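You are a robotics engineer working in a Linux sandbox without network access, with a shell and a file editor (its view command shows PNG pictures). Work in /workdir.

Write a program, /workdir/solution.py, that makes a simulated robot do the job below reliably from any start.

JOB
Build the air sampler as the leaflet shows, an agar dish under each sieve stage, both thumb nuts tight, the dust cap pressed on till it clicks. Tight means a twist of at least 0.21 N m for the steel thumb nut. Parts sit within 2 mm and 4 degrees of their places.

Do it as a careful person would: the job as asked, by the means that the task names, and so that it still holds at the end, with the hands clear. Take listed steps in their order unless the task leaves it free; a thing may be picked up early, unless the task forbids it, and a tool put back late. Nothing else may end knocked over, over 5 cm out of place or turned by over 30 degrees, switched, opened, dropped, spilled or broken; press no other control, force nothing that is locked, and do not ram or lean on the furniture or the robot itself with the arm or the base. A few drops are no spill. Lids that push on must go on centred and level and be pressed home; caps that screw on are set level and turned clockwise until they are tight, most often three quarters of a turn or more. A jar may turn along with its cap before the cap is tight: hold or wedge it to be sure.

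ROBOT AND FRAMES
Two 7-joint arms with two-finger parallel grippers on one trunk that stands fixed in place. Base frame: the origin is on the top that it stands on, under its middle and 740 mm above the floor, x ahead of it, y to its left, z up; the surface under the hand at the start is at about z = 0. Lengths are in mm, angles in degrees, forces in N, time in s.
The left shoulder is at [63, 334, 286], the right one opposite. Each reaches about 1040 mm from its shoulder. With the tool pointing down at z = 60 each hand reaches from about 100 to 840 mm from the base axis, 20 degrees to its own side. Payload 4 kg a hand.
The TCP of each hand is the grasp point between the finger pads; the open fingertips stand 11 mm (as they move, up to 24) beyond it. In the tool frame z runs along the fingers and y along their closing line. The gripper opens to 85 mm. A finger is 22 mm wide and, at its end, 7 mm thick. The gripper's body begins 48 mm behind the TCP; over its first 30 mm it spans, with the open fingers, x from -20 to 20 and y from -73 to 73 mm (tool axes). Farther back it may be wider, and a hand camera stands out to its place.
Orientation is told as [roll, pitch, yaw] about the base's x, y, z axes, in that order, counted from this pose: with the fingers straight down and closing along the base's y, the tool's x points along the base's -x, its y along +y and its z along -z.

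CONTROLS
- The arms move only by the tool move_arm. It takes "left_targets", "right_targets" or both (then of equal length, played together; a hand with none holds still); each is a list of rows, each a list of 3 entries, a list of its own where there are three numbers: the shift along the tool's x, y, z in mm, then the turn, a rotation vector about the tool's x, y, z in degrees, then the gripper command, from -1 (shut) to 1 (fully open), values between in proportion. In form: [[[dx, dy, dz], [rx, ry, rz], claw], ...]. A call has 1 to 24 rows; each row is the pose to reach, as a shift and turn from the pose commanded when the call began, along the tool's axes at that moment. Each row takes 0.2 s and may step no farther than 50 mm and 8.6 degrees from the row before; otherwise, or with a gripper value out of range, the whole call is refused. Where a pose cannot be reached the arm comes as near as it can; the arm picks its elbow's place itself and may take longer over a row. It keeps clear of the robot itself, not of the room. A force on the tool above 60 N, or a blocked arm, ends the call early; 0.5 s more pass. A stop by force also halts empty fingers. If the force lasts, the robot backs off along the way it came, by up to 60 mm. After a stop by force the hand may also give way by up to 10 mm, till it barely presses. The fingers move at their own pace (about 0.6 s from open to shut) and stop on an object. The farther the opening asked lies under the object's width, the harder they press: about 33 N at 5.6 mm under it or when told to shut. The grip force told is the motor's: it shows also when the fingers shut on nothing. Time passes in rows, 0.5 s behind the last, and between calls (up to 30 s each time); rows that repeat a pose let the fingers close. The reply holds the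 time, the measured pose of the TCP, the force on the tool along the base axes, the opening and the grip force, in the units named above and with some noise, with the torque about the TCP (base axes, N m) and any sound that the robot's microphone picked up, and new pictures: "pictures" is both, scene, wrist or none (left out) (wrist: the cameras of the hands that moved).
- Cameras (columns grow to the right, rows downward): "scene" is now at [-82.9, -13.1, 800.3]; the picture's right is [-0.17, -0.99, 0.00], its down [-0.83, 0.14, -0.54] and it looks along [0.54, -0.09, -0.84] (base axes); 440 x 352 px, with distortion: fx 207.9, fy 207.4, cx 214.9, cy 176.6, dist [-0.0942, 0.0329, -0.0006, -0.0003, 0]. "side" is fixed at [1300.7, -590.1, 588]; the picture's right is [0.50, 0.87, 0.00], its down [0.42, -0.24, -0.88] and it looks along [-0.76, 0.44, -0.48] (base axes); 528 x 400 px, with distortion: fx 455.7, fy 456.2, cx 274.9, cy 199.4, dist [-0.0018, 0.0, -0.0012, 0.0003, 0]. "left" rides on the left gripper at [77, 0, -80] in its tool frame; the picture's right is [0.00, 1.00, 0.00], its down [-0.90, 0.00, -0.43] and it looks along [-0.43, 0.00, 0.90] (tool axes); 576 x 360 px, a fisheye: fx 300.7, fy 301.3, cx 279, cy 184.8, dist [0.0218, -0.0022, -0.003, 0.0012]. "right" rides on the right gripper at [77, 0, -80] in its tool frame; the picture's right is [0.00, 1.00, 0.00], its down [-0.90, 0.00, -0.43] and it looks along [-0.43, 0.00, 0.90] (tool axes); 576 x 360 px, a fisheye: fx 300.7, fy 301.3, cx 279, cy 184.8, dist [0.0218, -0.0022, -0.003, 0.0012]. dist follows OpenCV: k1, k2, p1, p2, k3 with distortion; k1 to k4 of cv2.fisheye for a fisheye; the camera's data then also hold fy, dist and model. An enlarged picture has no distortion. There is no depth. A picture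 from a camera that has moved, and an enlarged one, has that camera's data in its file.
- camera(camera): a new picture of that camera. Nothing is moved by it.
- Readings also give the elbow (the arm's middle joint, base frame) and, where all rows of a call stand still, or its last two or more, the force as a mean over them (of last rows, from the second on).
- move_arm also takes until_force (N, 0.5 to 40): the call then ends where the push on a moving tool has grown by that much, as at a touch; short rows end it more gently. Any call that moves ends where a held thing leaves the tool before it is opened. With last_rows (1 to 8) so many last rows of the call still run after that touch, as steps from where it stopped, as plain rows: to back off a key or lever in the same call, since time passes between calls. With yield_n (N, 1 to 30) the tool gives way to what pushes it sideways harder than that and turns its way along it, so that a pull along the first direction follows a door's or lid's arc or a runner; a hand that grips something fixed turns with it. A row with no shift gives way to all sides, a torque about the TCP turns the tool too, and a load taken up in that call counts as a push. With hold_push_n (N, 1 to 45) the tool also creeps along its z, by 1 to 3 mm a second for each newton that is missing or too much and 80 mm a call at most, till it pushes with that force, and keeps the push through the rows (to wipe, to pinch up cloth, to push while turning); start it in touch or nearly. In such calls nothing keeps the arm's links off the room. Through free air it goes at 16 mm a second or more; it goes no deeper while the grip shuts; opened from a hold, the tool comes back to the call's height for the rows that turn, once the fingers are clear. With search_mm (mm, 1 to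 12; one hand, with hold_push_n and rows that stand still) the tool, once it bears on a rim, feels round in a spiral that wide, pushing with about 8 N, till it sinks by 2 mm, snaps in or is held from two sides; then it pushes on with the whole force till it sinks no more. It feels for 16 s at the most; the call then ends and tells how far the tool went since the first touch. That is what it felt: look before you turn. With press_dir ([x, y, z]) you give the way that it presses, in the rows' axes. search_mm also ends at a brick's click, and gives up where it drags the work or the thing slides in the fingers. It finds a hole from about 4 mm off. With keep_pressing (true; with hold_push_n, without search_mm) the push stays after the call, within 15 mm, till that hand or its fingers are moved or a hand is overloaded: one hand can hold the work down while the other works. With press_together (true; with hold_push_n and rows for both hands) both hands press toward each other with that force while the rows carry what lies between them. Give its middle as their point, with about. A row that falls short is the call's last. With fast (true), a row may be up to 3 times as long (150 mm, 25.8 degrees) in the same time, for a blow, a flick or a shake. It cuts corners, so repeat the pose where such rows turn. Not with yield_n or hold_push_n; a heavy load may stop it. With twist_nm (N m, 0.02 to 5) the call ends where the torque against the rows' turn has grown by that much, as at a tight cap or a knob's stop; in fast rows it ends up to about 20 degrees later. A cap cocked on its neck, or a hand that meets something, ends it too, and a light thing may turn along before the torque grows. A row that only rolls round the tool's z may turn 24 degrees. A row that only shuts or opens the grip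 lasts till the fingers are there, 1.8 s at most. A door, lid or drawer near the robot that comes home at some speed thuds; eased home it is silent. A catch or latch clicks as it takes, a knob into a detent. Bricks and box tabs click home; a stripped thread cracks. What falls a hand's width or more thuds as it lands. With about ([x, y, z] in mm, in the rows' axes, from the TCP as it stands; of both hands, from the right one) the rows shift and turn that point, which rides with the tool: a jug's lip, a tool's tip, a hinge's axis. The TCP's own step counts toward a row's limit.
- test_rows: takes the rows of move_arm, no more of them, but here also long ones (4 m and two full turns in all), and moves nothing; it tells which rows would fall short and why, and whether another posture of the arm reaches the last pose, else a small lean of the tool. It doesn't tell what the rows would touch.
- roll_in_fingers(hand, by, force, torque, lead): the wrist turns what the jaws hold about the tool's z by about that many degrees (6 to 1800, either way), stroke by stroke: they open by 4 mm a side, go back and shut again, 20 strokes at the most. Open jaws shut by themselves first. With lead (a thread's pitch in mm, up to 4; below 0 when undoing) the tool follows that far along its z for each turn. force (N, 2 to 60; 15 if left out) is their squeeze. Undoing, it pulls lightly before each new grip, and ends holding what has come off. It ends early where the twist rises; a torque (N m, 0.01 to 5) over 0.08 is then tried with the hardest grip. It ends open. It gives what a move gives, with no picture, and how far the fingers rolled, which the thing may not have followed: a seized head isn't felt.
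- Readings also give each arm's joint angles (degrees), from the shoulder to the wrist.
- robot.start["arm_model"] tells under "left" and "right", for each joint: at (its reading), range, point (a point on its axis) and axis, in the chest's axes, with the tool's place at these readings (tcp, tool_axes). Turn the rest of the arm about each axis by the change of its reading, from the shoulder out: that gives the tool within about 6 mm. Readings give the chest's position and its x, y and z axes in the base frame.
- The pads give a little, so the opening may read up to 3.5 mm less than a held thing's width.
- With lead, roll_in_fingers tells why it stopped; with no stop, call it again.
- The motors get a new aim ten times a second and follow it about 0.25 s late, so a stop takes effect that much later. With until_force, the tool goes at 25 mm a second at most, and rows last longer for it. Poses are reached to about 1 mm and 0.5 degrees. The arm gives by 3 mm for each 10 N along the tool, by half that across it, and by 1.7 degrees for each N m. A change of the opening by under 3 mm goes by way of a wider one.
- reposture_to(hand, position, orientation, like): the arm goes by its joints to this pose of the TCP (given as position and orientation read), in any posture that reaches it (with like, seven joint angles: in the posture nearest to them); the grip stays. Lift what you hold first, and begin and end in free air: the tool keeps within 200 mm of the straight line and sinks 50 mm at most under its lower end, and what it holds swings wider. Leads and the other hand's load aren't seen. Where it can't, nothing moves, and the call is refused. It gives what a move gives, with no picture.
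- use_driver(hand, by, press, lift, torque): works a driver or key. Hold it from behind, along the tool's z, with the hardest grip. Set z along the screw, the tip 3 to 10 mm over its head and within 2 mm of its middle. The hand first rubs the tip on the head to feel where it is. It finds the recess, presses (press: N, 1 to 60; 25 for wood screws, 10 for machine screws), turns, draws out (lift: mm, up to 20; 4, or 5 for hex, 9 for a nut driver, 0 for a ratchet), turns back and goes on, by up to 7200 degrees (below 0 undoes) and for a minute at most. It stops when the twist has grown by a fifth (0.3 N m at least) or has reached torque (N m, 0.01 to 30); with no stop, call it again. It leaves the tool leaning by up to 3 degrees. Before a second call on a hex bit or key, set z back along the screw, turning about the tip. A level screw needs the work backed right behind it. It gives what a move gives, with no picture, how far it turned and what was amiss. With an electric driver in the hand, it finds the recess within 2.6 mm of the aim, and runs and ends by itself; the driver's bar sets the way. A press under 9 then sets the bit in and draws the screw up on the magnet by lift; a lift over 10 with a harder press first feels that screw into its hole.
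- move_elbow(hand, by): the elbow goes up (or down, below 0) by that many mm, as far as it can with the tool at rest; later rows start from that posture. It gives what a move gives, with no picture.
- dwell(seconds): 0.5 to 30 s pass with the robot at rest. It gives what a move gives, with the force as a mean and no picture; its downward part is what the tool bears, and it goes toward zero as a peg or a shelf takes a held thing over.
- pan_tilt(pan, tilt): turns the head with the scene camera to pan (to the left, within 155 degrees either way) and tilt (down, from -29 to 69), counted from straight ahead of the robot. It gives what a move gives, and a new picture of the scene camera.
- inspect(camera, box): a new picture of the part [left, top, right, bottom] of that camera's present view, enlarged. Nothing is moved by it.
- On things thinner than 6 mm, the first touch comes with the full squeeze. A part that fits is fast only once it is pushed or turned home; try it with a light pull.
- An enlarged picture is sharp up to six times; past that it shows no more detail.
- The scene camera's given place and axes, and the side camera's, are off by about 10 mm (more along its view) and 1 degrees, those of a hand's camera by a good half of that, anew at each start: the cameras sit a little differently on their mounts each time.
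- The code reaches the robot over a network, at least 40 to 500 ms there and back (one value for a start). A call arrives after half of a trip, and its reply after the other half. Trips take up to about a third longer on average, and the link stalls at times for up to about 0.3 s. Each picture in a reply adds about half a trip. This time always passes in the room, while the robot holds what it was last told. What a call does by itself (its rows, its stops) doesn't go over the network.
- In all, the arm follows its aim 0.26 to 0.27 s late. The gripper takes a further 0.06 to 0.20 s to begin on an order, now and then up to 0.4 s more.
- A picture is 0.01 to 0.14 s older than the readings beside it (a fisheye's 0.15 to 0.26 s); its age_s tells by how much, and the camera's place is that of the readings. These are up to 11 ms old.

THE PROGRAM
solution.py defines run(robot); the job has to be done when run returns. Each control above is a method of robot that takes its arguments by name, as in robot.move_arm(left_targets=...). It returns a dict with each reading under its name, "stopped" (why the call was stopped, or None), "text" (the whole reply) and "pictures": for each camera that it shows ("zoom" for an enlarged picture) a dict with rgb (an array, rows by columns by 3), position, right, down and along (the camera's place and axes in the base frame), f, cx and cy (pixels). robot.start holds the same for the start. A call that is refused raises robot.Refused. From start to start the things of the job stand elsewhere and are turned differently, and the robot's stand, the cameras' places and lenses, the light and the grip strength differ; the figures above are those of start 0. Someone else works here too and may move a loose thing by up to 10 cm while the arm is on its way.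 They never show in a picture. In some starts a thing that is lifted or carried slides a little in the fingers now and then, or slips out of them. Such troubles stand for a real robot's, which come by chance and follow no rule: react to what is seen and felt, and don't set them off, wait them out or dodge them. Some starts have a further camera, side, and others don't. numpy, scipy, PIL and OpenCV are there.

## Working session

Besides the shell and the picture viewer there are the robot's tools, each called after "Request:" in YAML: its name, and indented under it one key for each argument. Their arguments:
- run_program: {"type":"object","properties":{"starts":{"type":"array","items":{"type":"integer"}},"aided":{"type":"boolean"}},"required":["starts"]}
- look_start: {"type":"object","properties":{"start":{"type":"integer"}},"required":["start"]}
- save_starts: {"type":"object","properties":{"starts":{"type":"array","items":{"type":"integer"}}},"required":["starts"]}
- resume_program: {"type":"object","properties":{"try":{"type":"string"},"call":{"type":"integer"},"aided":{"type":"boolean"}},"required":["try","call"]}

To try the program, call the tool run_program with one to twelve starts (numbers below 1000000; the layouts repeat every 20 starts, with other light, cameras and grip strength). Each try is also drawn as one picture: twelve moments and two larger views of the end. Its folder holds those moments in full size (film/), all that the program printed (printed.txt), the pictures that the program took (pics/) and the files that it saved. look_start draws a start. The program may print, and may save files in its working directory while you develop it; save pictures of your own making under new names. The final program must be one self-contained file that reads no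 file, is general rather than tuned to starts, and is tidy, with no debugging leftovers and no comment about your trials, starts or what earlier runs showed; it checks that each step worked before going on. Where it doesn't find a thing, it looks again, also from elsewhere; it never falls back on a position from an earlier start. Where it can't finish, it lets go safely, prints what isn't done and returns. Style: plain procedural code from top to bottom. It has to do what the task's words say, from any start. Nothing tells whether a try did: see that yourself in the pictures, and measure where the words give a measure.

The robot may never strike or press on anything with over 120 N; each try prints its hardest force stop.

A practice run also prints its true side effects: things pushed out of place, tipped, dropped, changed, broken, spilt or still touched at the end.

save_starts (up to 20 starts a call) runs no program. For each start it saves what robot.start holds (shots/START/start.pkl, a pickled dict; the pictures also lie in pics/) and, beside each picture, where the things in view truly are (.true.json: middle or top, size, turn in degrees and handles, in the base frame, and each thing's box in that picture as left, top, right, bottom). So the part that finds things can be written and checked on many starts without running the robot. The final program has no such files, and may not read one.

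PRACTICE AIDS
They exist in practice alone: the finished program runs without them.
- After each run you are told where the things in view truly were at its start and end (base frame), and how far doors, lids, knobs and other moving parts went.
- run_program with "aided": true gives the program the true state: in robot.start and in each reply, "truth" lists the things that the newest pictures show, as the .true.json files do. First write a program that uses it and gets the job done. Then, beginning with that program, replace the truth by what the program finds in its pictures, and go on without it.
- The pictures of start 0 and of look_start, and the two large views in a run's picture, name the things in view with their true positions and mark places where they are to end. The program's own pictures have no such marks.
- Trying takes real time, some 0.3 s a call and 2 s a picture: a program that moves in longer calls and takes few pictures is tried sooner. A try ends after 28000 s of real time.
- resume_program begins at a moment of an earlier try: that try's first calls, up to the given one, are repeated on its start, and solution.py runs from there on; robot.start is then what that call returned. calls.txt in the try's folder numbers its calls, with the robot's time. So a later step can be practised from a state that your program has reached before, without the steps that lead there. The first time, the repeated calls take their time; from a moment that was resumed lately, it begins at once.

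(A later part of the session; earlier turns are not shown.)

Request:
run_program:
  starts: [373,377,365,361,378,372,374,360,362,366,369,376]

```text
start 373: the program ran to its end; ended at 1947 s after 792 calls; force stops 0; side effects: none; picture: runs/049_start373/film.png
truly, at the start (base frame, mm): agar dish middle [133.0, -5.0, 7.0], turned -136.0 degrees; blue sieve stage middle [319.0, -345.0, 13.0], turned -151.0 degrees; agar dish middle [305.0, -180.0, 7.0], turned -125.0 degrees; green sieve stage middle [101.0, -209.0, 13.0], turned -143.0 degrees; agar dish middle [183.0, 260.0, 7.0], turned 158.0 degrees; yellow sieve stage middle [143.0, -567.0, 13.0], turned -42.0 degrees; agar dish middle [168.0, 343.0, 7.0], turned 118.0 degrees; orange sieve stage middle [165.0, -353.0, 13.0], turned 145.0 degrees; agar dish middle [173.0, 68.0, 7.0], turned 153.0 degrees; red sieve stage middle [243.0, -467.0, 13.0], turned 147.0 degrees; inlet cone middle [390.0, -148.0, 28.0], turned -104.0 degrees; black yoke middle [40.0, 162.0, 5.0], turned 69.0 degrees; steel thumb nut middle [339.0, -75.0, 8.0], turned -154.0 degrees; steel thumb nut middle [274.0, -73.0, 8.0], turned -43.0 degrees; white dust cap middle [320.0, 80.0, 8.0], turned -62.0 degrees
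truly, at the end (base frame, mm): agar dish middle [185.0, -151.0, 58.0], turned -46.0 degrees; blue sieve stage middle [185.0, -150.0, 43.0], turned -163.0 degrees; agar dish middle [184.0, -150.0, 37.0], turned -154.0 degrees; green sieve stage middle [185.0, -150.0, 64.0], turned 131.0 degrees; agar dish middle [185.0, -150.0, 100.0], turned -137.0 degrees; yellow sieve stage middle [185.0, -150.0, 85.0], turned -167.0 degrees; agar dish middle [185.0, -150.0, 121.0], turned -43.0 degrees; orange sieve stage middle [185.0, -150.0, 106.0], turned 83.0 degrees; agar dish middle [185.0, -150.0, 79.0], turned 173.0 degrees; red sieve stage middle [185.0, -150.0, 127.0], turned -9.0 degrees; inlet cone middle [184.0, -150.0, 163.0], turned -94.0 degrees; black yoke middle [185.0, -150.0, 171.0], turned -90.0 degrees; steel thumb nut middle [185.0, -215.0, 183.0], turned -94.0 degrees; steel thumb nut middle [185.0, -85.0, 183.0], turned -37.0 degrees; white dust cap middle [184.0, -150.0, 187.0], turned -72.0 degrees
the blue has slipped out of the fingers
the red has slipped out of the fingers
the right hand fell short of its goal
nut 1 is tight: it bears 0.36 N m
nut 2 is tight: it bears 0.36 N m
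nut 1 is tight: it bears 0.36 N m
the cap has clicked

start 377: the program ran to its end; ended at 1634 s after 723 calls; force stops 0; side effects: none; picture: runs/049_start377/film.png
truly, at the start (base frame, mm): agar dish middle [963.0, -322.0, 7.0], turned -38.0 degrees; blue sieve stage middle [204.0, -294.0, 13.0], turned 142.0 degrees; agar dish middle [846.0, -128.0, 7.0], turned 89.0 degrees; green sieve stage middle [433.0, -77.0, 13.0], turned 55.0 degrees; agar dish middle [786.0, -246.0, 7.0], turned 131.0 degrees; yellow sieve stage middle [463.0, -296.0, 13.0], turned -29.0 degrees; agar dish middle [758.0, -316.0, 7.0], turned 55.0 degrees; orange sieve stage middle [402.0, -171.0, 13.0], turned 40.0 degrees; agar dish middle [651.0, -313.0, 7.0], turned -132.0 degrees; red sieve stage middle [268.0, -176.0, 13.0], turned -171.0 degrees; inlet cone middle [561.0, -338.0, 28.0], turned -7.0 degrees; black yoke middle [698.0, -35.0, 5.0], turned -92.0 degrees; steel thumb nut middle [661.0, -153.0, 8.0], turned -105.0 degrees; steel thumb nut middle [756.0, -125.0, 8.0], turned -179.0 degrees; white dust cap middle [639.0, -380.0, 8.0], turned -44.0 degrees; sampler leaflet middle [422.0, 109.0, 133.0], turned 8.0 degrees
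truly, at the end (base frame, mm): agar dish middle [550.0, -185.0, 121.0], turned 127.0 degrees; blue sieve stage middle [550.0, -185.0, 43.0], turned -124.0 degrees; agar dish middle [550.0, -185.0, 100.0], turned 107.0 degrees; green sieve stage middle [550.0, -185.0, 64.0], turned 35.0 degrees; agar dish middle [550.0, -185.0, 58.0], turned -114.0 degrees; yellow sieve stage middle [550.0, -185.0, 85.0], turned 12.0 degrees; agar dish middle [550.0, -185.0, 79.0], turned 95.0 degrees; orange sieve stage middle [550.0, -185.0, 106.0], turned -90.0 degrees; agar dish middle [550.0, -185.0, 37.0], turned -132.0 degrees; red sieve stage middle [550.0, -185.0, 127.0], turned -173.0 degrees; inlet cone middle [550.0, -185.0, 163.0], turned 30.0 degrees; black yoke middle [550.0, -185.0, 171.0], turned -180.0 degrees; steel thumb nut middle [615.0, -185.0, 183.0], turned -9.0 degrees; steel thumb nut middle [485.0, -185.0, 183.0], turned -102.0 degrees; white dust cap middle [550.0, -185.0, 187.0], turned -3.0 degrees; sampler leaflet middle [422.0, 109.0, 133.0], turned 8.0 degrees
the fingers closed to 0 mm on the yellow
the yellow is not where it was
nut 1 is tight: it bears 0.35 N m
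nut 2 is tight: it bears 0.34 N m
nut 1 is tight: it bears 0.35 N m
the cap has clicked

start 365: the program ran to its end; ended at 1311 s after 558 calls; force stops 0; side effects: none; picture: runs/049_start365/film.png
truly, at the start (base frame, mm): agar dish middle [533.0, -283.0, 7.0], turned 10.0 degrees; blue sieve stage middle [90.0, -93.0, 13.0], turned -136.0 degrees; agar dish middle [280.0, -260.0, 7.0], turned -165.0 degrees; green sieve stage middle [203.0, -158.0, 13.0], turned -150.0 degrees; agar dish middle [404.0, -99.0, 7.0], turned 119.0 degrees; yellow sieve stage middle [-83.0, -121.0, 13.0], turned -2.0 degrees; agar dish middle [435.0, -258.0, 7.0], turned -103.0 degrees; orange sieve stage middle [150.0, -259.0, 13.0], turned 120.0 degrees; agar dish middle [607.0, -261.0, 7.0], turned 112.0 degrees; red sieve stage middle [195.0, -50.0, 13.0], turned -40.0 degrees; inlet cone middle [483.0, -24.0, 28.0], turned 156.0 degrees; black yoke middle [335.0, -20.0, 5.0], turned 13.0 degrees; steel thumb nut middle [400.0, -359.0, 8.0], turned -160.0 degrees; steel thumb nut middle [470.0, -168.0, 8.0], turned 158.0 degrees; white dust cap middle [682.0, -309.0, 8.0], turned -6.0 degrees; sampler leaflet middle [319.0, 138.0, 133.0], turned 3.0 degrees
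truly, at the end (base frame, mm): agar dish middle [350.0, -184.0, 100.0], turned 40.0 degrees; blue sieve stage middle [350.0, -185.0, 43.0], turned -80.0 degrees; agar dish middle [350.0, -185.0, 58.0], turned -107.0 degrees; green sieve stage middle [350.0, -185.0, 64.0], turned 47.0 degrees; agar dish middle [351.0, -186.0, 37.0], turned 69.0 degrees; yellow sieve stage middle [350.0, -185.0, 85.0], turned -102.0 degrees; agar dish middle [351.0, -185.0, 79.0], turned 17.0 degrees; orange sieve stage middle [350.0, -185.0, 106.0], turned 84.0 degrees; agar dish middle [350.0, -185.0, 121.0], turned 142.0 degrees; red sieve stage middle [350.0, -185.0, 127.0], turned -50.0 degrees; inlet cone middle [350.0, -185.0, 163.0], turned 157.0 degrees; black yoke middle [349.0, -186.0, 171.0], turned 0.0 degrees; steel thumb nut middle [285.0, -185.0, 183.0], turned -47.0 degrees; steel thumb nut middle [415.0, -185.0, 183.0], turned -96.0 degrees; white dust cap middle [350.0, -185.0, 187.0], turned 36.0 degrees; sampler leaflet middle [319.0, 138.0, 133.0], turned 3.0 degrees
nut 1 is tight: it bears 0.35 N m
nut 2 is tight: it bears 0.35 N m
nut 1 is tight: it bears 0.39 N m
the cap has clicked

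start 361: the program ran to its end; ended at 1736 s after 690 calls; force stops 0; side effects: none; picture: runs/049_start361/film.png
truly, at the start (base frame, mm): agar dish middle [363.0, 75.0, 7.0], turned -43.0 degrees; blue sieve stage middle [320.0, -4.0, 13.0], turned -147.0 degrees; agar dish middle [267.0, 181.0, 7.0], turned 97.0 degrees; green sieve stage middle [56.0, 211.0, 13.0], turned 31.0 degrees; agar dish middle [225.0, 380.0, 7.0], turned 91.0 degrees; yellow sieve stage middle [237.0, -330.0, 13.0], turned -53.0 degrees; agar dish middle [208.0, 479.0, 7.0], turned 54.0 degrees; orange sieve stage middle [343.0, -232.0, 13.0], turned -94.0 degrees; agar dish middle [365.0, 401.0, 7.0], turned 85.0 degrees; red sieve stage middle [157.0, -238.0, 13.0], turned -29.0 degrees; inlet cone middle [299.0, 373.0, 28.0], turned -180.0 degrees; black yoke middle [127.0, -89.0, 5.0], turned 152.0 degrees; steel thumb nut middle [106.0, 96.0, 8.0], turned 73.0 degrees; steel thumb nut middle [284.0, 79.0, 8.0], turned -21.0 degrees; white dust cap middle [139.0, 206.0, 8.0], turned -135.0 degrees
truly, at the end (base frame, mm): agar dish middle [186.0, 50.0, 58.0], turned -43.0 degrees; blue sieve stage middle [185.0, 50.0, 43.0], turned -147.0 degrees; agar dish middle [185.0, 50.0, 37.0], turned 77.0 degrees; green sieve stage middle [185.0, 50.0, 64.0], turned -77.0 degrees; agar dish middle [185.0, 50.0, 79.0], turned 2.0 degrees; yellow sieve stage middle [185.0, 50.0, 85.0], turned -36.0 degrees; agar dish middle [185.0, 50.0, 121.0], turned 5.0 degrees; orange sieve stage middle [185.0, 50.0, 106.0], turned -65.0 degrees; agar dish middle [185.0, 51.0, 100.0], turned 25.0 degrees; red sieve stage middle [185.0, 50.0, 127.0], turned -82.0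 degrees; inlet cone middle [185.0, 51.0, 163.0], turned 161.0 degrees; black yoke middle [186.0, 50.0, 171.0], turned 90.0 degrees; steel thumb nut middle [185.0, 115.0, 183.0], turned 48.0 degrees; steel thumb nut middle [185.0, -15.0, 183.0], turned 108.0 degrees; white dust cap middle [185.0, 51.0, 187.0], turned -74.0 degrees
the green is not where it was
nut 1 is tight: it bears 0.34 N m
nut 2 is tight: it bears 0.36 N m
nut 1 is tight: it bears 0.37 N m
the cap has clicked

start 378: the program ran to its end; ended at 1792 s after 739 calls; force stops 0; side effects: none; picture: runs/049_start378/film.png
truly, at the start (base frame, mm): agar dish middle [392.0, -40.0, 7.0], turned 143.0 degrees; blue sieve stage middle [362.0, -338.0, 13.0], turned -25.0 degrees; agar dish middle [358.0, 360.0, 7.0], turned -73.0 degrees; green sieve stage middle [78.0, -151.0, 13.0], turned 51.0 degrees; agar dish middle [308.0, 211.0, 7.0], turned 169.0 degrees; yellow sieve stage middle [233.0, -279.0, 13.0], turned -112.0 degrees; agar dish middle [323.0, 72.0, 7.0], turned -31.0 degrees; orange sieve stage middle [242.0, 87.0, 13.0], turned 158.0 degrees; agar dish middle [170.0, 390.0, 7.0], turned 112.0 degrees; red sieve stage middle [353.0, -234.0, 13.0], turned 20.0 degrees; inlet cone middle [271.0, -93.0, 28.0], turned 58.0 degrees; black yoke middle [126.0, 135.0, 5.0], turned 114.0 degrees; steel thumb nut middle [119.0, -4.0, 8.0], turned 1.0 degrees; steel thumb nut middle [5.0, 192.0, 8.0], turned 50.0 degrees; white dust cap middle [365.0, 160.0, 8.0], turned -115.0 degrees
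truly, at the end (base frame, mm): agar dish middle [185.0, -50.0, 58.0], turned 143.0 degrees; blue sieve stage middle [185.0, -50.0, 43.0], turned -3.0 degrees; agar dish middle [185.0, -51.0, 100.0], turned -133.0 degrees; green sieve stage middle [186.0, -50.0, 64.0], turned 151.0 degrees; agar dish middle [186.0, -50.0, 79.0], turned 149.0 degrees; yellow sieve stage middle [185.0, -51.0, 85.0], turned -92.0 degrees; agar dish middle [184.0, -50.0, 37.0], turned -50.0 degrees; orange sieve stage middle [185.0, -51.0, 106.0], turned 58.0 degrees; agar dish middle [184.0, -51.0, 121.0], turned -166.0 degrees; red sieve stage middle [185.0, -51.0, 127.0], turned 30.0 degrees; inlet cone middle [185.0, -51.0, 163.0], turned 57.0 degrees; black yoke middle [185.0, -50.0, 171.0], turned -90.0 degrees; steel thumb nut middle [185.0, 15.0, 183.0], turned -170.0 degrees; steel thumb nut middle [185.0, -115.0, 183.0], turned 14.0 degrees; white dust cap middle [185.0, -51.0, 187.0], turned -139.0 degrees
the right hand fell short of its goal
nut 1 is tight: it bears 0.41 N m
nut 2 is tight: it bears 0.35 N m
nut 1 is tight: it bears 0.35 N m
the cap is not where it was
the cap has clicked

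start 372: the program ran to its end; ended at 1677 s after 751 calls; force stops 0; side effects: none; picture: runs/049_start372/film.png
truly, at the start (base frame, mm): agar dish middle [443.0, -289.0, 7.0], turned -131.0 degrees; blue sieve stage middle [268.0, -250.0, 13.0], turned -36.0 degrees; agar dish middle [516.0, -295.0, 7.0], turned 101.0 degrees; green sieve stage middle [363.0, -261.0, 13.0], turned -83.0 degrees; agar dish middle [903.0, -284.0, 7.0], turned -87.0 degrees; yellow sieve stage middle [189.0, -336.0, 13.0], turned -98.0 degrees; agar dish middle [680.0, -126.0, 7.0], turned -77.0 degrees; orange sieve stage middle [162.0, -159.0, 13.0], turned 14.0 degrees; agar dish middle [775.0, -196.0, 7.0], turned -162.0 degrees; red sieve stage middle [417.0, -411.0, 13.0], turned -52.0 degrees; inlet cone middle [641.0, -320.0, 28.0], turned -152.0 degrees; black yoke middle [808.0, -31.0, 5.0], turned 21.0 degrees; steel thumb nut middle [555.0, -109.0, 8.0], turned 57.0 degrees; steel thumb nut middle [589.0, -47.0, 8.0], turned 2.0 degrees; white dust cap middle [999.0, -297.0, 8.0], turned -87.0 degrees; sampler leaflet middle [527.0, 195.0, 133.0], turned 18.0 degrees
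truly, at the end (base frame, mm): agar dish middle [551.0, -185.0, 100.0], turned -67.0 degrees; blue sieve stage middle [550.0, -185.0, 43.0], turned -164.0 degrees; agar dish middle [550.0, -185.0, 37.0], turned 100.0 degrees; green sieve stage middle [551.0, -185.0, 64.0], turned -53.0 degrees; agar dish middle [550.0, -186.0, 121.0], turned -50.0 degrees; yellow sieve stage middle [551.0, -185.0, 85.0], turned -66.0 degrees; agar dish middle [551.0, -185.0, 58.0], turned -60.0 degrees; orange sieve stage middle [550.0, -186.0, 106.0], turned 116.0 degrees; agar dish middle [550.0, -185.0, 79.0], turned -135.0 degrees; red sieve stage middle [550.0, -186.0, 127.0], turned -2.0 degrees; inlet cone middle [550.0, -185.0, 163.0], turned -112.0 degrees; black yoke middle [550.0, -186.0, 171.0], turned 0.0 degrees; steel thumb nut middle [615.0, -185.0, 183.0], turned 64.0 degrees; steel thumb nut middle [485.0, -185.0, 183.0], turned 79.0 degrees; white dust cap middle [550.0, -185.0, 187.0], turned 68.0 degrees; sampler leaflet middle [527.0, 195.0, 133.0], turned 18.0 degrees
the dish is not where it was
nut 1 is tight: it bears 0.35 N m
nut 2 is tight: it bears 0.37 N m
nut 1 is tight: it bears 0.35 N m
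the cap has clicked

start 374: the program ran to its end; ended at 1869 s after 980 calls; force stops 0; side effects: none; picture: runs/049_start374/film.png
truly, at the start (base frame, mm): agar dish middle [733.0, -284.0, 7.0], turned 95.0 degrees; blue sieve stage middle [359.0, -262.0, 13.0], turned -168.0 degrees; agar dish middle [893.0, -158.0, 7.0], turned -89.0 degrees; green sieve stage middle [286.0, -351.0, 13.0], turned 21.0 degrees; agar dish middle [824.0, -82.0, 7.0], turned -1.0 degrees; yellow sieve stage middle [169.0, -260.0, 13.0], turned -90.0 degrees; agar dish middle [579.0, -281.0, 7.0], turned 128.0 degrees; orange sieve stage middle [480.0, -353.0, 13.0], turned 111.0 degrees; agar dish middle [542.0, -104.0, 7.0], turned 36.0 degrees; red sieve stage middle [208.0, -119.0, 13.0], turned -164.0 degrees; inlet cone middle [756.0, -169.0, 28.0], turned 29.0 degrees; black yoke middle [764.0, 36.0, 5.0], turned -69.0 degrees; steel thumb nut middle [899.0, -273.0, 8.0], turned 134.0 degrees; steel thumb nut middle [631.0, -351.0, 8.0], turned 149.0 degrees; white dust cap middle [656.0, -263.0, 8.0], turned 70.0 degrees; sampler leaflet middle [420.0, 84.0, 133.0], turned -6.0 degrees
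truly, at the end (base frame, mm): agar dish middle [550.0, -185.0, 79.0], turned 136.0 degrees; blue sieve stage middle [550.0, -185.0, 43.0], turned -137.0 degrees; agar dish middle [550.0, -185.0, 121.0], turned -74.0 degrees; green sieve stage middle [550.0, -185.0, 64.0], turned -73.0 degrees; agar dish middle [550.0, -186.0, 100.0], turned 7.0 degrees; yellow sieve stage middle [550.0, -185.0, 85.0], turned -114.0 degrees; agar dish middle [550.0, -185.0, 58.0], turned -111.0 degrees; orange sieve stage middle [550.0, -185.0, 106.0], turned 151.0 degrees; agar dish middle [551.0, -185.0, 37.0], turned -15.0 degrees; red sieve stage middle [550.0, -185.0, 127.0], turned 176.0 degrees; inlet cone middle [550.0, -185.0, 163.0], turned 55.0 degrees; black yoke middle [549.0, -186.0, 171.0], turned 0.0 degrees; steel thumb nut middle [485.0, -185.0, 183.0], turned -9.0 degrees; steel thumb nut middle [615.0, -185.0, 183.0], turned -113.0 degrees; white dust cap middle [550.0, -185.0, 187.0], turned 149.0 degrees; sampler leaflet middle [420.0, 84.0, 133.0], turned -6.0 degrees
the yellow needs another grasp
the yoke is not where it was
the fingers closed to 0 mm on the yoke
the right hand fell short of its goal
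the yoke needs another grasp
nut 1 is tight: it bears 0.33 N m
nut 2 is tight: it bears 0.29 N m
nut 1 is tight: it bears 0.29 N m
the cap has clicked

start 360: the program ran to its end; ended at 1643 s after 846 calls; force stops 0; side effects: none; picture: runs/049_start360/film.png
truly, at the start (base frame, mm): agar dish middle [376.0, -269.0, 7.0], turned 4.0 degrees; blue sieve stage middle [382.0, -169.0, 13.0], turned 137.0 degrees; agar dish middle [818.0, -157.0, 7.0], turned -12.0 degrees; green sieve stage middle [285.0, -156.0, 13.0], turned 27.0 degrees; agar dish middle [704.0, -190.0, 7.0], turned -173.0 degrees; yellow sieve stage middle [236.0, -319.0, 13.0], turned 104.0 degrees; agar dish middle [933.0, -51.0, 7.0], turned -35.0 degrees; orange sieve stage middle [117.0, -169.0, 13.0], turned -142.0 degrees; agar dish middle [728.0, -389.0, 7.0], turned -9.0 degrees; red sieve stage middle [552.0, -79.0, 13.0], turned -76.0 degrees; inlet cone middle [542.0, -282.0, 28.0], turned -34.0 degrees; black yoke middle [811.0, 42.0, 5.0], turned -85.0 degrees; steel thumb nut middle [714.0, -127.0, 8.0], turned -48.0 degrees; steel thumb nut middle [848.0, -316.0, 8.0], turned -48.0 degrees; white dust cap middle [736.0, -277.0, 8.0], turned -37.0 degrees; sampler leaflet middle [405.0, 120.0, 133.0], turned 13.0 degrees
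truly, at the end (base frame, mm): agar dish middle [550.0, -185.0, 58.0], turned 34.0 degrees; blue sieve stage middle [550.0, -185.0, 43.0], turned 138.0 degrees; agar dish middle [550.0, -185.0, 121.0], turned 13.0 degrees; green sieve stage middle [550.0, -185.0, 64.0], turned 27.0 degrees; agar dish middle [550.0, -185.0, 37.0], turned -165.0 degrees; yellow sieve stage middle [550.0, -186.0, 85.0], turned 140.0 degrees; agar dish middle [550.0, -185.0, 100.0], turned 100.0 degrees; orange sieve stage middle [550.0, -185.0, 106.0], turned -177.0 degrees; agar dish middle [551.0, -185.0, 79.0], turned 31.0 degrees; red sieve stage middle [550.0, -185.0, 127.0], turned -106.0 degrees; inlet cone middle [551.0, -185.0, 163.0], turned 62.0 degrees; black yoke middle [550.0, -185.0, 171.0], turned -180.0 degrees; steel thumb nut middle [615.0, -185.0, 183.0], turned 17.0 degrees; steel thumb nut middle [485.0, -185.0, 183.0], turned 52.0 degrees; white dust cap middle [551.0, -185.0, 187.0], turned 3.0 degrees; sampler leaflet middle [405.0, 120.0, 133.0], turned 13.0 degrees
the dish has slipped out of the fingers
the orange has slipped out of the fingers
the orange has slipped out of the fingers
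the fingers closed to 0 mm on the dish
the dish is not where it was
nut 1 is tight: it bears 0.33 N m
nut 2 is tight: it bears 0.36 N m
nut 1 is tight: it bears 0.34 N m
the cap has clicked

start 362: the program ran to its end; ended at 1779 s after 940 calls; force stops 0; side effects: none; picture: runs/049_start362/film.png
truly, at the start (base frame, mm): agar dish middle [577.0, -356.0, 7.0], turned -169.0 degrees; blue sieve stage middle [297.0, -212.0, 13.0], turned -157.0 degrees; agar dish middle [991.0, -329.0, 7.0], turned 67.0 degrees; green sieve stage middle [450.0, -315.0, 13.0], turned 81.0 degrees; agar dish middle [524.0, -276.0, 7.0], turned 162.0 degrees; yellow sieve stage middle [176.0, -348.0, 13.0], turned 31.0 degrees; agar dish middle [663.0, -90.0, 7.0], turned -171.0 degrees; orange sieve stage middle [175.0, -112.0, 13.0], turned -167.0 degrees; agar dish middle [845.0, -359.0, 7.0], turned 159.0 degrees; red sieve stage middle [521.0, -108.0, 13.0], turned -118.0 degrees; inlet cone middle [695.0, -193.0, 28.0], turned -114.0 degrees; black yoke middle [866.0, 5.0, 5.0], turned -177.0 degrees; steel thumb nut middle [790.0, -255.0, 8.0], turned -59.0 degrees; steel thumb nut middle [648.0, -354.0, 8.0], turned 134.0 degrees; white dust cap middle [699.0, -358.0, 8.0], turned 24.0 degrees; sampler leaflet middle [521.0, 155.0, 133.0], turned -14.0 degrees
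truly, at the end (base frame, mm): agar dish middle [550.0, -185.0, 79.0], turned -129.0 degrees; blue sieve stage middle [550.0, -185.0, 43.0], turned -147.0 degrees; agar dish middle [550.0, -186.0, 121.0], turned 13.0 degrees; green sieve stage middle [550.0, -186.0, 64.0], turned 121.0 degrees; agar dish middle [550.0, -185.0, 37.0], turned -58.0 degrees; yellow sieve stage middle [551.0, -185.0, 85.0], turned 78.0 degrees; agar dish middle [550.0, -186.0, 58.0], turned -160.0 degrees; orange sieve stage middle [550.0, -185.0, 106.0], turned 75.0 degrees; agar dish middle [550.0, -185.0, 100.0], turned -165.0 degrees; red sieve stage middle [550.0, -185.0, 127.0], turned -158.0 degrees; inlet cone middle [550.0, -185.0, 163.0], turned -103.0 degrees; black yoke middle [551.0, -185.0, 171.0], turned 180.0 degrees; steel thumb nut middle [485.0, -185.0, 183.0], turned 23.0 degrees; steel thumb nut middle [615.0, -185.0, 183.0], turned -135.0 degrees; white dust cap middle [550.0, -185.0, 187.0], turned 65.0 degrees; sampler leaflet middle [521.0, 155.0, 133.0], turned -14.0 degrees
nut 1 is tight: it bears 0.29 N m
nut 2 is tight: it bears 0.29 N m
nut 1 is tight: it bears 0.26 N m
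the cap has clicked

start 366: the program ran to its end; ended at 1264 s after 536 calls; force stops 0; side effects: none; picture: runs/049_start366/film.png
truly, at the start (base frame, mm): agar dish middle [836.0, -242.0, 7.0], turned 124.0 degrees; blue sieve stage middle [418.0, -282.0, 13.0], turned -85.0 degrees; agar dish middle [651.0, -235.0, 7.0], turned -101.0 degrees; green sieve stage middle [419.0, -41.0, 13.0], turned 110.0 degrees; agar dish middle [495.0, -340.0, 7.0], turned 108.0 degrees; yellow sieve stage middle [143.0, -174.0, 13.0], turned -75.0 degrees; agar dish middle [414.0, -381.0, 7.0], turned 1.0 degrees; orange sieve stage middle [300.0, -360.0, 13.0], turned -80.0 degrees; agar dish middle [812.0, -84.0, 7.0], turned -108.0 degrees; red sieve stage middle [302.0, -165.0, 13.0], turned -71.0 degrees; inlet cone middle [594.0, -26.0, 28.0], turned -112.0 degrees; black yoke middle [722.0, -5.0, 5.0], turned -116.0 degrees; steel thumb nut middle [713.0, -365.0, 8.0], turned -132.0 degrees; steel thumb nut middle [554.0, -274.0, 8.0], turned -57.0 degrees; white dust cap middle [556.0, -106.0, 8.0], turned -99.0 degrees; sampler leaflet middle [422.0, 206.0, 133.0], turned -15.0 degrees
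truly, at the end (base frame, mm): agar dish middle [450.0, -185.0, 121.0], turned 154.0 degrees; blue sieve stage middle [450.0, -186.0, 43.0], turned 55.0 degrees; agar dish middle [450.0, -185.0, 79.0], turned -71.0 degrees; green sieve stage middle [450.0, -185.0, 64.0], turned 110.0 degrees; agar dish middle [450.0, -185.0, 37.0], turned 148.0 degrees; yellow sieve stage middle [450.0, -185.0, 85.0], turned -94.0 degrees; agar dish middle [450.0, -185.0, 58.0], turned 51.0 degrees; orange sieve stage middle [450.0, -185.0, 106.0], turned 81.0 degrees; agar dish middle [450.0, -185.0, 100.0], turned -87.0 degrees; red sieve stage middle [449.0, -185.0, 127.0], turned 169.0 degrees; inlet cone middle [449.0, -186.0, 163.0], turned -102.0 degrees; black yoke middle [450.0, -186.0, 171.0], turned -180.0 degrees; steel thumb nut middle [385.0, -185.0, 183.0], turned -30.0 degrees; steel thumb nut middle [515.0, -185.0, 183.0], turned 79.0 degrees; white dust cap middle [449.0, -186.0, 187.0], turned -100.0 degrees; sampler leaflet middle [422.0, 206.0, 133.0], turned -15.0 degrees
nut 1 is tight: it bears 0.43 N m
nut 2 is tight: it bears 0.39 N m
nut 1 is tight: it bears 0.50 N m
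the cap has clicked

start 369: the program ran to its end; ended at 1615 s after 661 calls; force stops 0; side effects: none; picture: runs/049_start369/film.png
truly, at the start (base frame, mm): agar dish middle [665.0, -161.0, 7.0], turned 98.0 degrees; blue sieve stage middle [88.0, -197.0, 13.0], turned -100.0 degrees; agar dish middle [915.0, -323.0, 7.0], turned -160.0 degrees; green sieve stage middle [386.0, -186.0, 13.0], turned 43.0 degrees; agar dish middle [620.0, -290.0, 7.0], turned -54.0 degrees; yellow sieve stage middle [238.0, -131.0, 13.0], turned 101.0 degrees; agar dish middle [506.0, -330.0, 7.0], turned 171.0 degrees; orange sieve stage middle [642.0, -87.0, 13.0], turned -161.0 degrees; agar dish middle [504.0, -44.0, 7.0], turned 129.0 degrees; red sieve stage middle [224.0, -246.0, 13.0], turned -162.0 degrees; inlet cone middle [416.0, -300.0, 28.0], turned 147.0 degrees; black yoke middle [910.0, -197.0, 5.0], turned -173.0 degrees; steel thumb nut middle [501.0, -254.0, 8.0], turned -82.0 degrees; steel thumb nut middle [771.0, -355.0, 8.0], turned 79.0 degrees; white dust cap middle [735.0, -43.0, 8.0], turned 178.0 degrees; sampler leaflet middle [634.0, 154.0, 133.0], turned 0.0 degrees
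truly, at the end (base frame, mm): agar dish middle [550.0, -185.0, 37.0], turned 135.0 degrees; blue sieve stage middle [550.0, -185.0, 43.0], turned -144.0 degrees; agar dish middle [550.0, -185.0, 121.0], turned -73.0 degrees; green sieve stage middle [550.0, -185.0, 64.0], turned 32.0 degrees; agar dish middle [550.0, -184.0, 100.0], turned 49.0 degrees; yellow sieve stage middle [550.0, -185.0, 85.0], turned 94.0 degrees; agar dish middle [550.0, -185.0, 58.0], turned -107.0 degrees; orange sieve stage middle [550.0, -185.0, 106.0], turned -171.0 degrees; agar dish middle [550.0, -185.0, 79.0], turned -105.0 degrees; red sieve stage middle [550.0, -186.0, 127.0], turned -154.0 degrees; inlet cone middle [551.0, -186.0, 163.0], turned -174.0 degrees; black yoke middle [550.0, -185.0, 171.0], turned 180.0 degrees; steel thumb nut middle [615.0, -185.0, 183.0], turned 101.0 degrees; steel thumb nut middle [485.0, -185.0, 183.0], turned 176.0 degrees; white dust cap middle [551.0, -186.0, 187.0], turned -165.0 degrees
the dish has slipped out of the fingers
the dish is not where it was
the dish has slipped out of the fingers
the yoke has slipped out of the fingers
the nut has slipped out of the fingers
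nut 1 is tight: it bears 0.35 N m
nut 2 is tight: it bears 0.41 N m
nut 1 is tight: it bears 0.38 N m
the cap has clicked

start 376: the program ran to its end; ended at 1301 s after 585 calls; force stops 0; side effects: none; picture: runs/049_start376/film.png
truly, at the start (base frame, mm): agar dish middle [870.0, -135.0, 7.0], turned 35.0 degrees; blue sieve stage middle [263.0, -378.0, 13.0], turned 82.0 degrees; agar dish middle [863.0, -266.0, 7.0], turned -23.0 degrees; green sieve stage middle [180.0, -207.0, 13.0], turned 27.0 degrees; agar dish middle [551.0, -294.0, 7.0], turned -47.0 degrees; yellow sieve stage middle [263.0, -296.0, 13.0], turned -77.0 degrees; agar dish middle [631.0, -336.0, 7.0], turned 12.0 degrees; orange sieve stage middle [622.0, -93.0, 13.0], turned -171.0 degrees; agar dish middle [544.0, -358.0, 7.0], turned 85.0 degrees; red sieve stage middle [245.0, -8.0, 13.0], turned -76.0 degrees; inlet cone middle [419.0, -195.0, 28.0], turned 179.0 degrees; black yoke middle [1013.0, -294.0, 5.0], turned 12.0 degrees; steel thumb nut middle [728.0, -207.0, 8.0], turned 20.0 degrees; steel thumb nut middle [780.0, -273.0, 8.0], turned -23.0 degrees; white dust cap middle [794.0, -77.0, 8.0], turned 98.0 degrees; sampler leaflet middle [558.0, 164.0, 133.0], turned 13.0 degrees
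truly, at the end (base frame, mm): agar dish middle [551.0, -185.0, 121.0], turned 62.0 degrees; blue sieve stage middle [550.0, -185.0, 43.0], turned 8.0 degrees; agar dish middle [551.0, -185.0, 100.0], turned 14.0 degrees; green sieve stage middle [550.0, -185.0, 64.0], turned 14.0 degrees; agar dish middle [551.0, -185.0, 37.0], turned 63.0 degrees; yellow sieve stage middle [550.0, -185.0, 85.0], turned 70.0 degrees; agar dish middle [550.0, -185.0, 58.0], turned 52.0 degrees; orange sieve stage middle [551.0, -185.0, 106.0], turned 149.0 degrees; agar dish middle [551.0, -185.0, 79.0], turned 125.0 degrees; red sieve stage middle [551.0, -185.0, 127.0], turned -96.0 degrees; inlet cone middle [551.0, -185.0, 163.0], turned 169.0 degrees; black yoke middle [551.0, -185.0, 171.0], turned -180.0 degrees; steel thumb nut middle [615.0, -185.0, 183.0], turned 105.0 degrees; steel thumb nut middle [485.0, -185.0, 183.0], turned 74.0 degrees; white dust cap middle [551.0, -185.0, 187.0], turned 112.0 degrees; sampler leaflet middle [558.0, 164.0, 133.0], turned 13.0 degrees
nut 1 is tight: it bears 0.37 N m
nut 2 is tight: it bears 0.46 N m
nut 1 is tight: it bears 0.46 N m
the cap has clicked
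```

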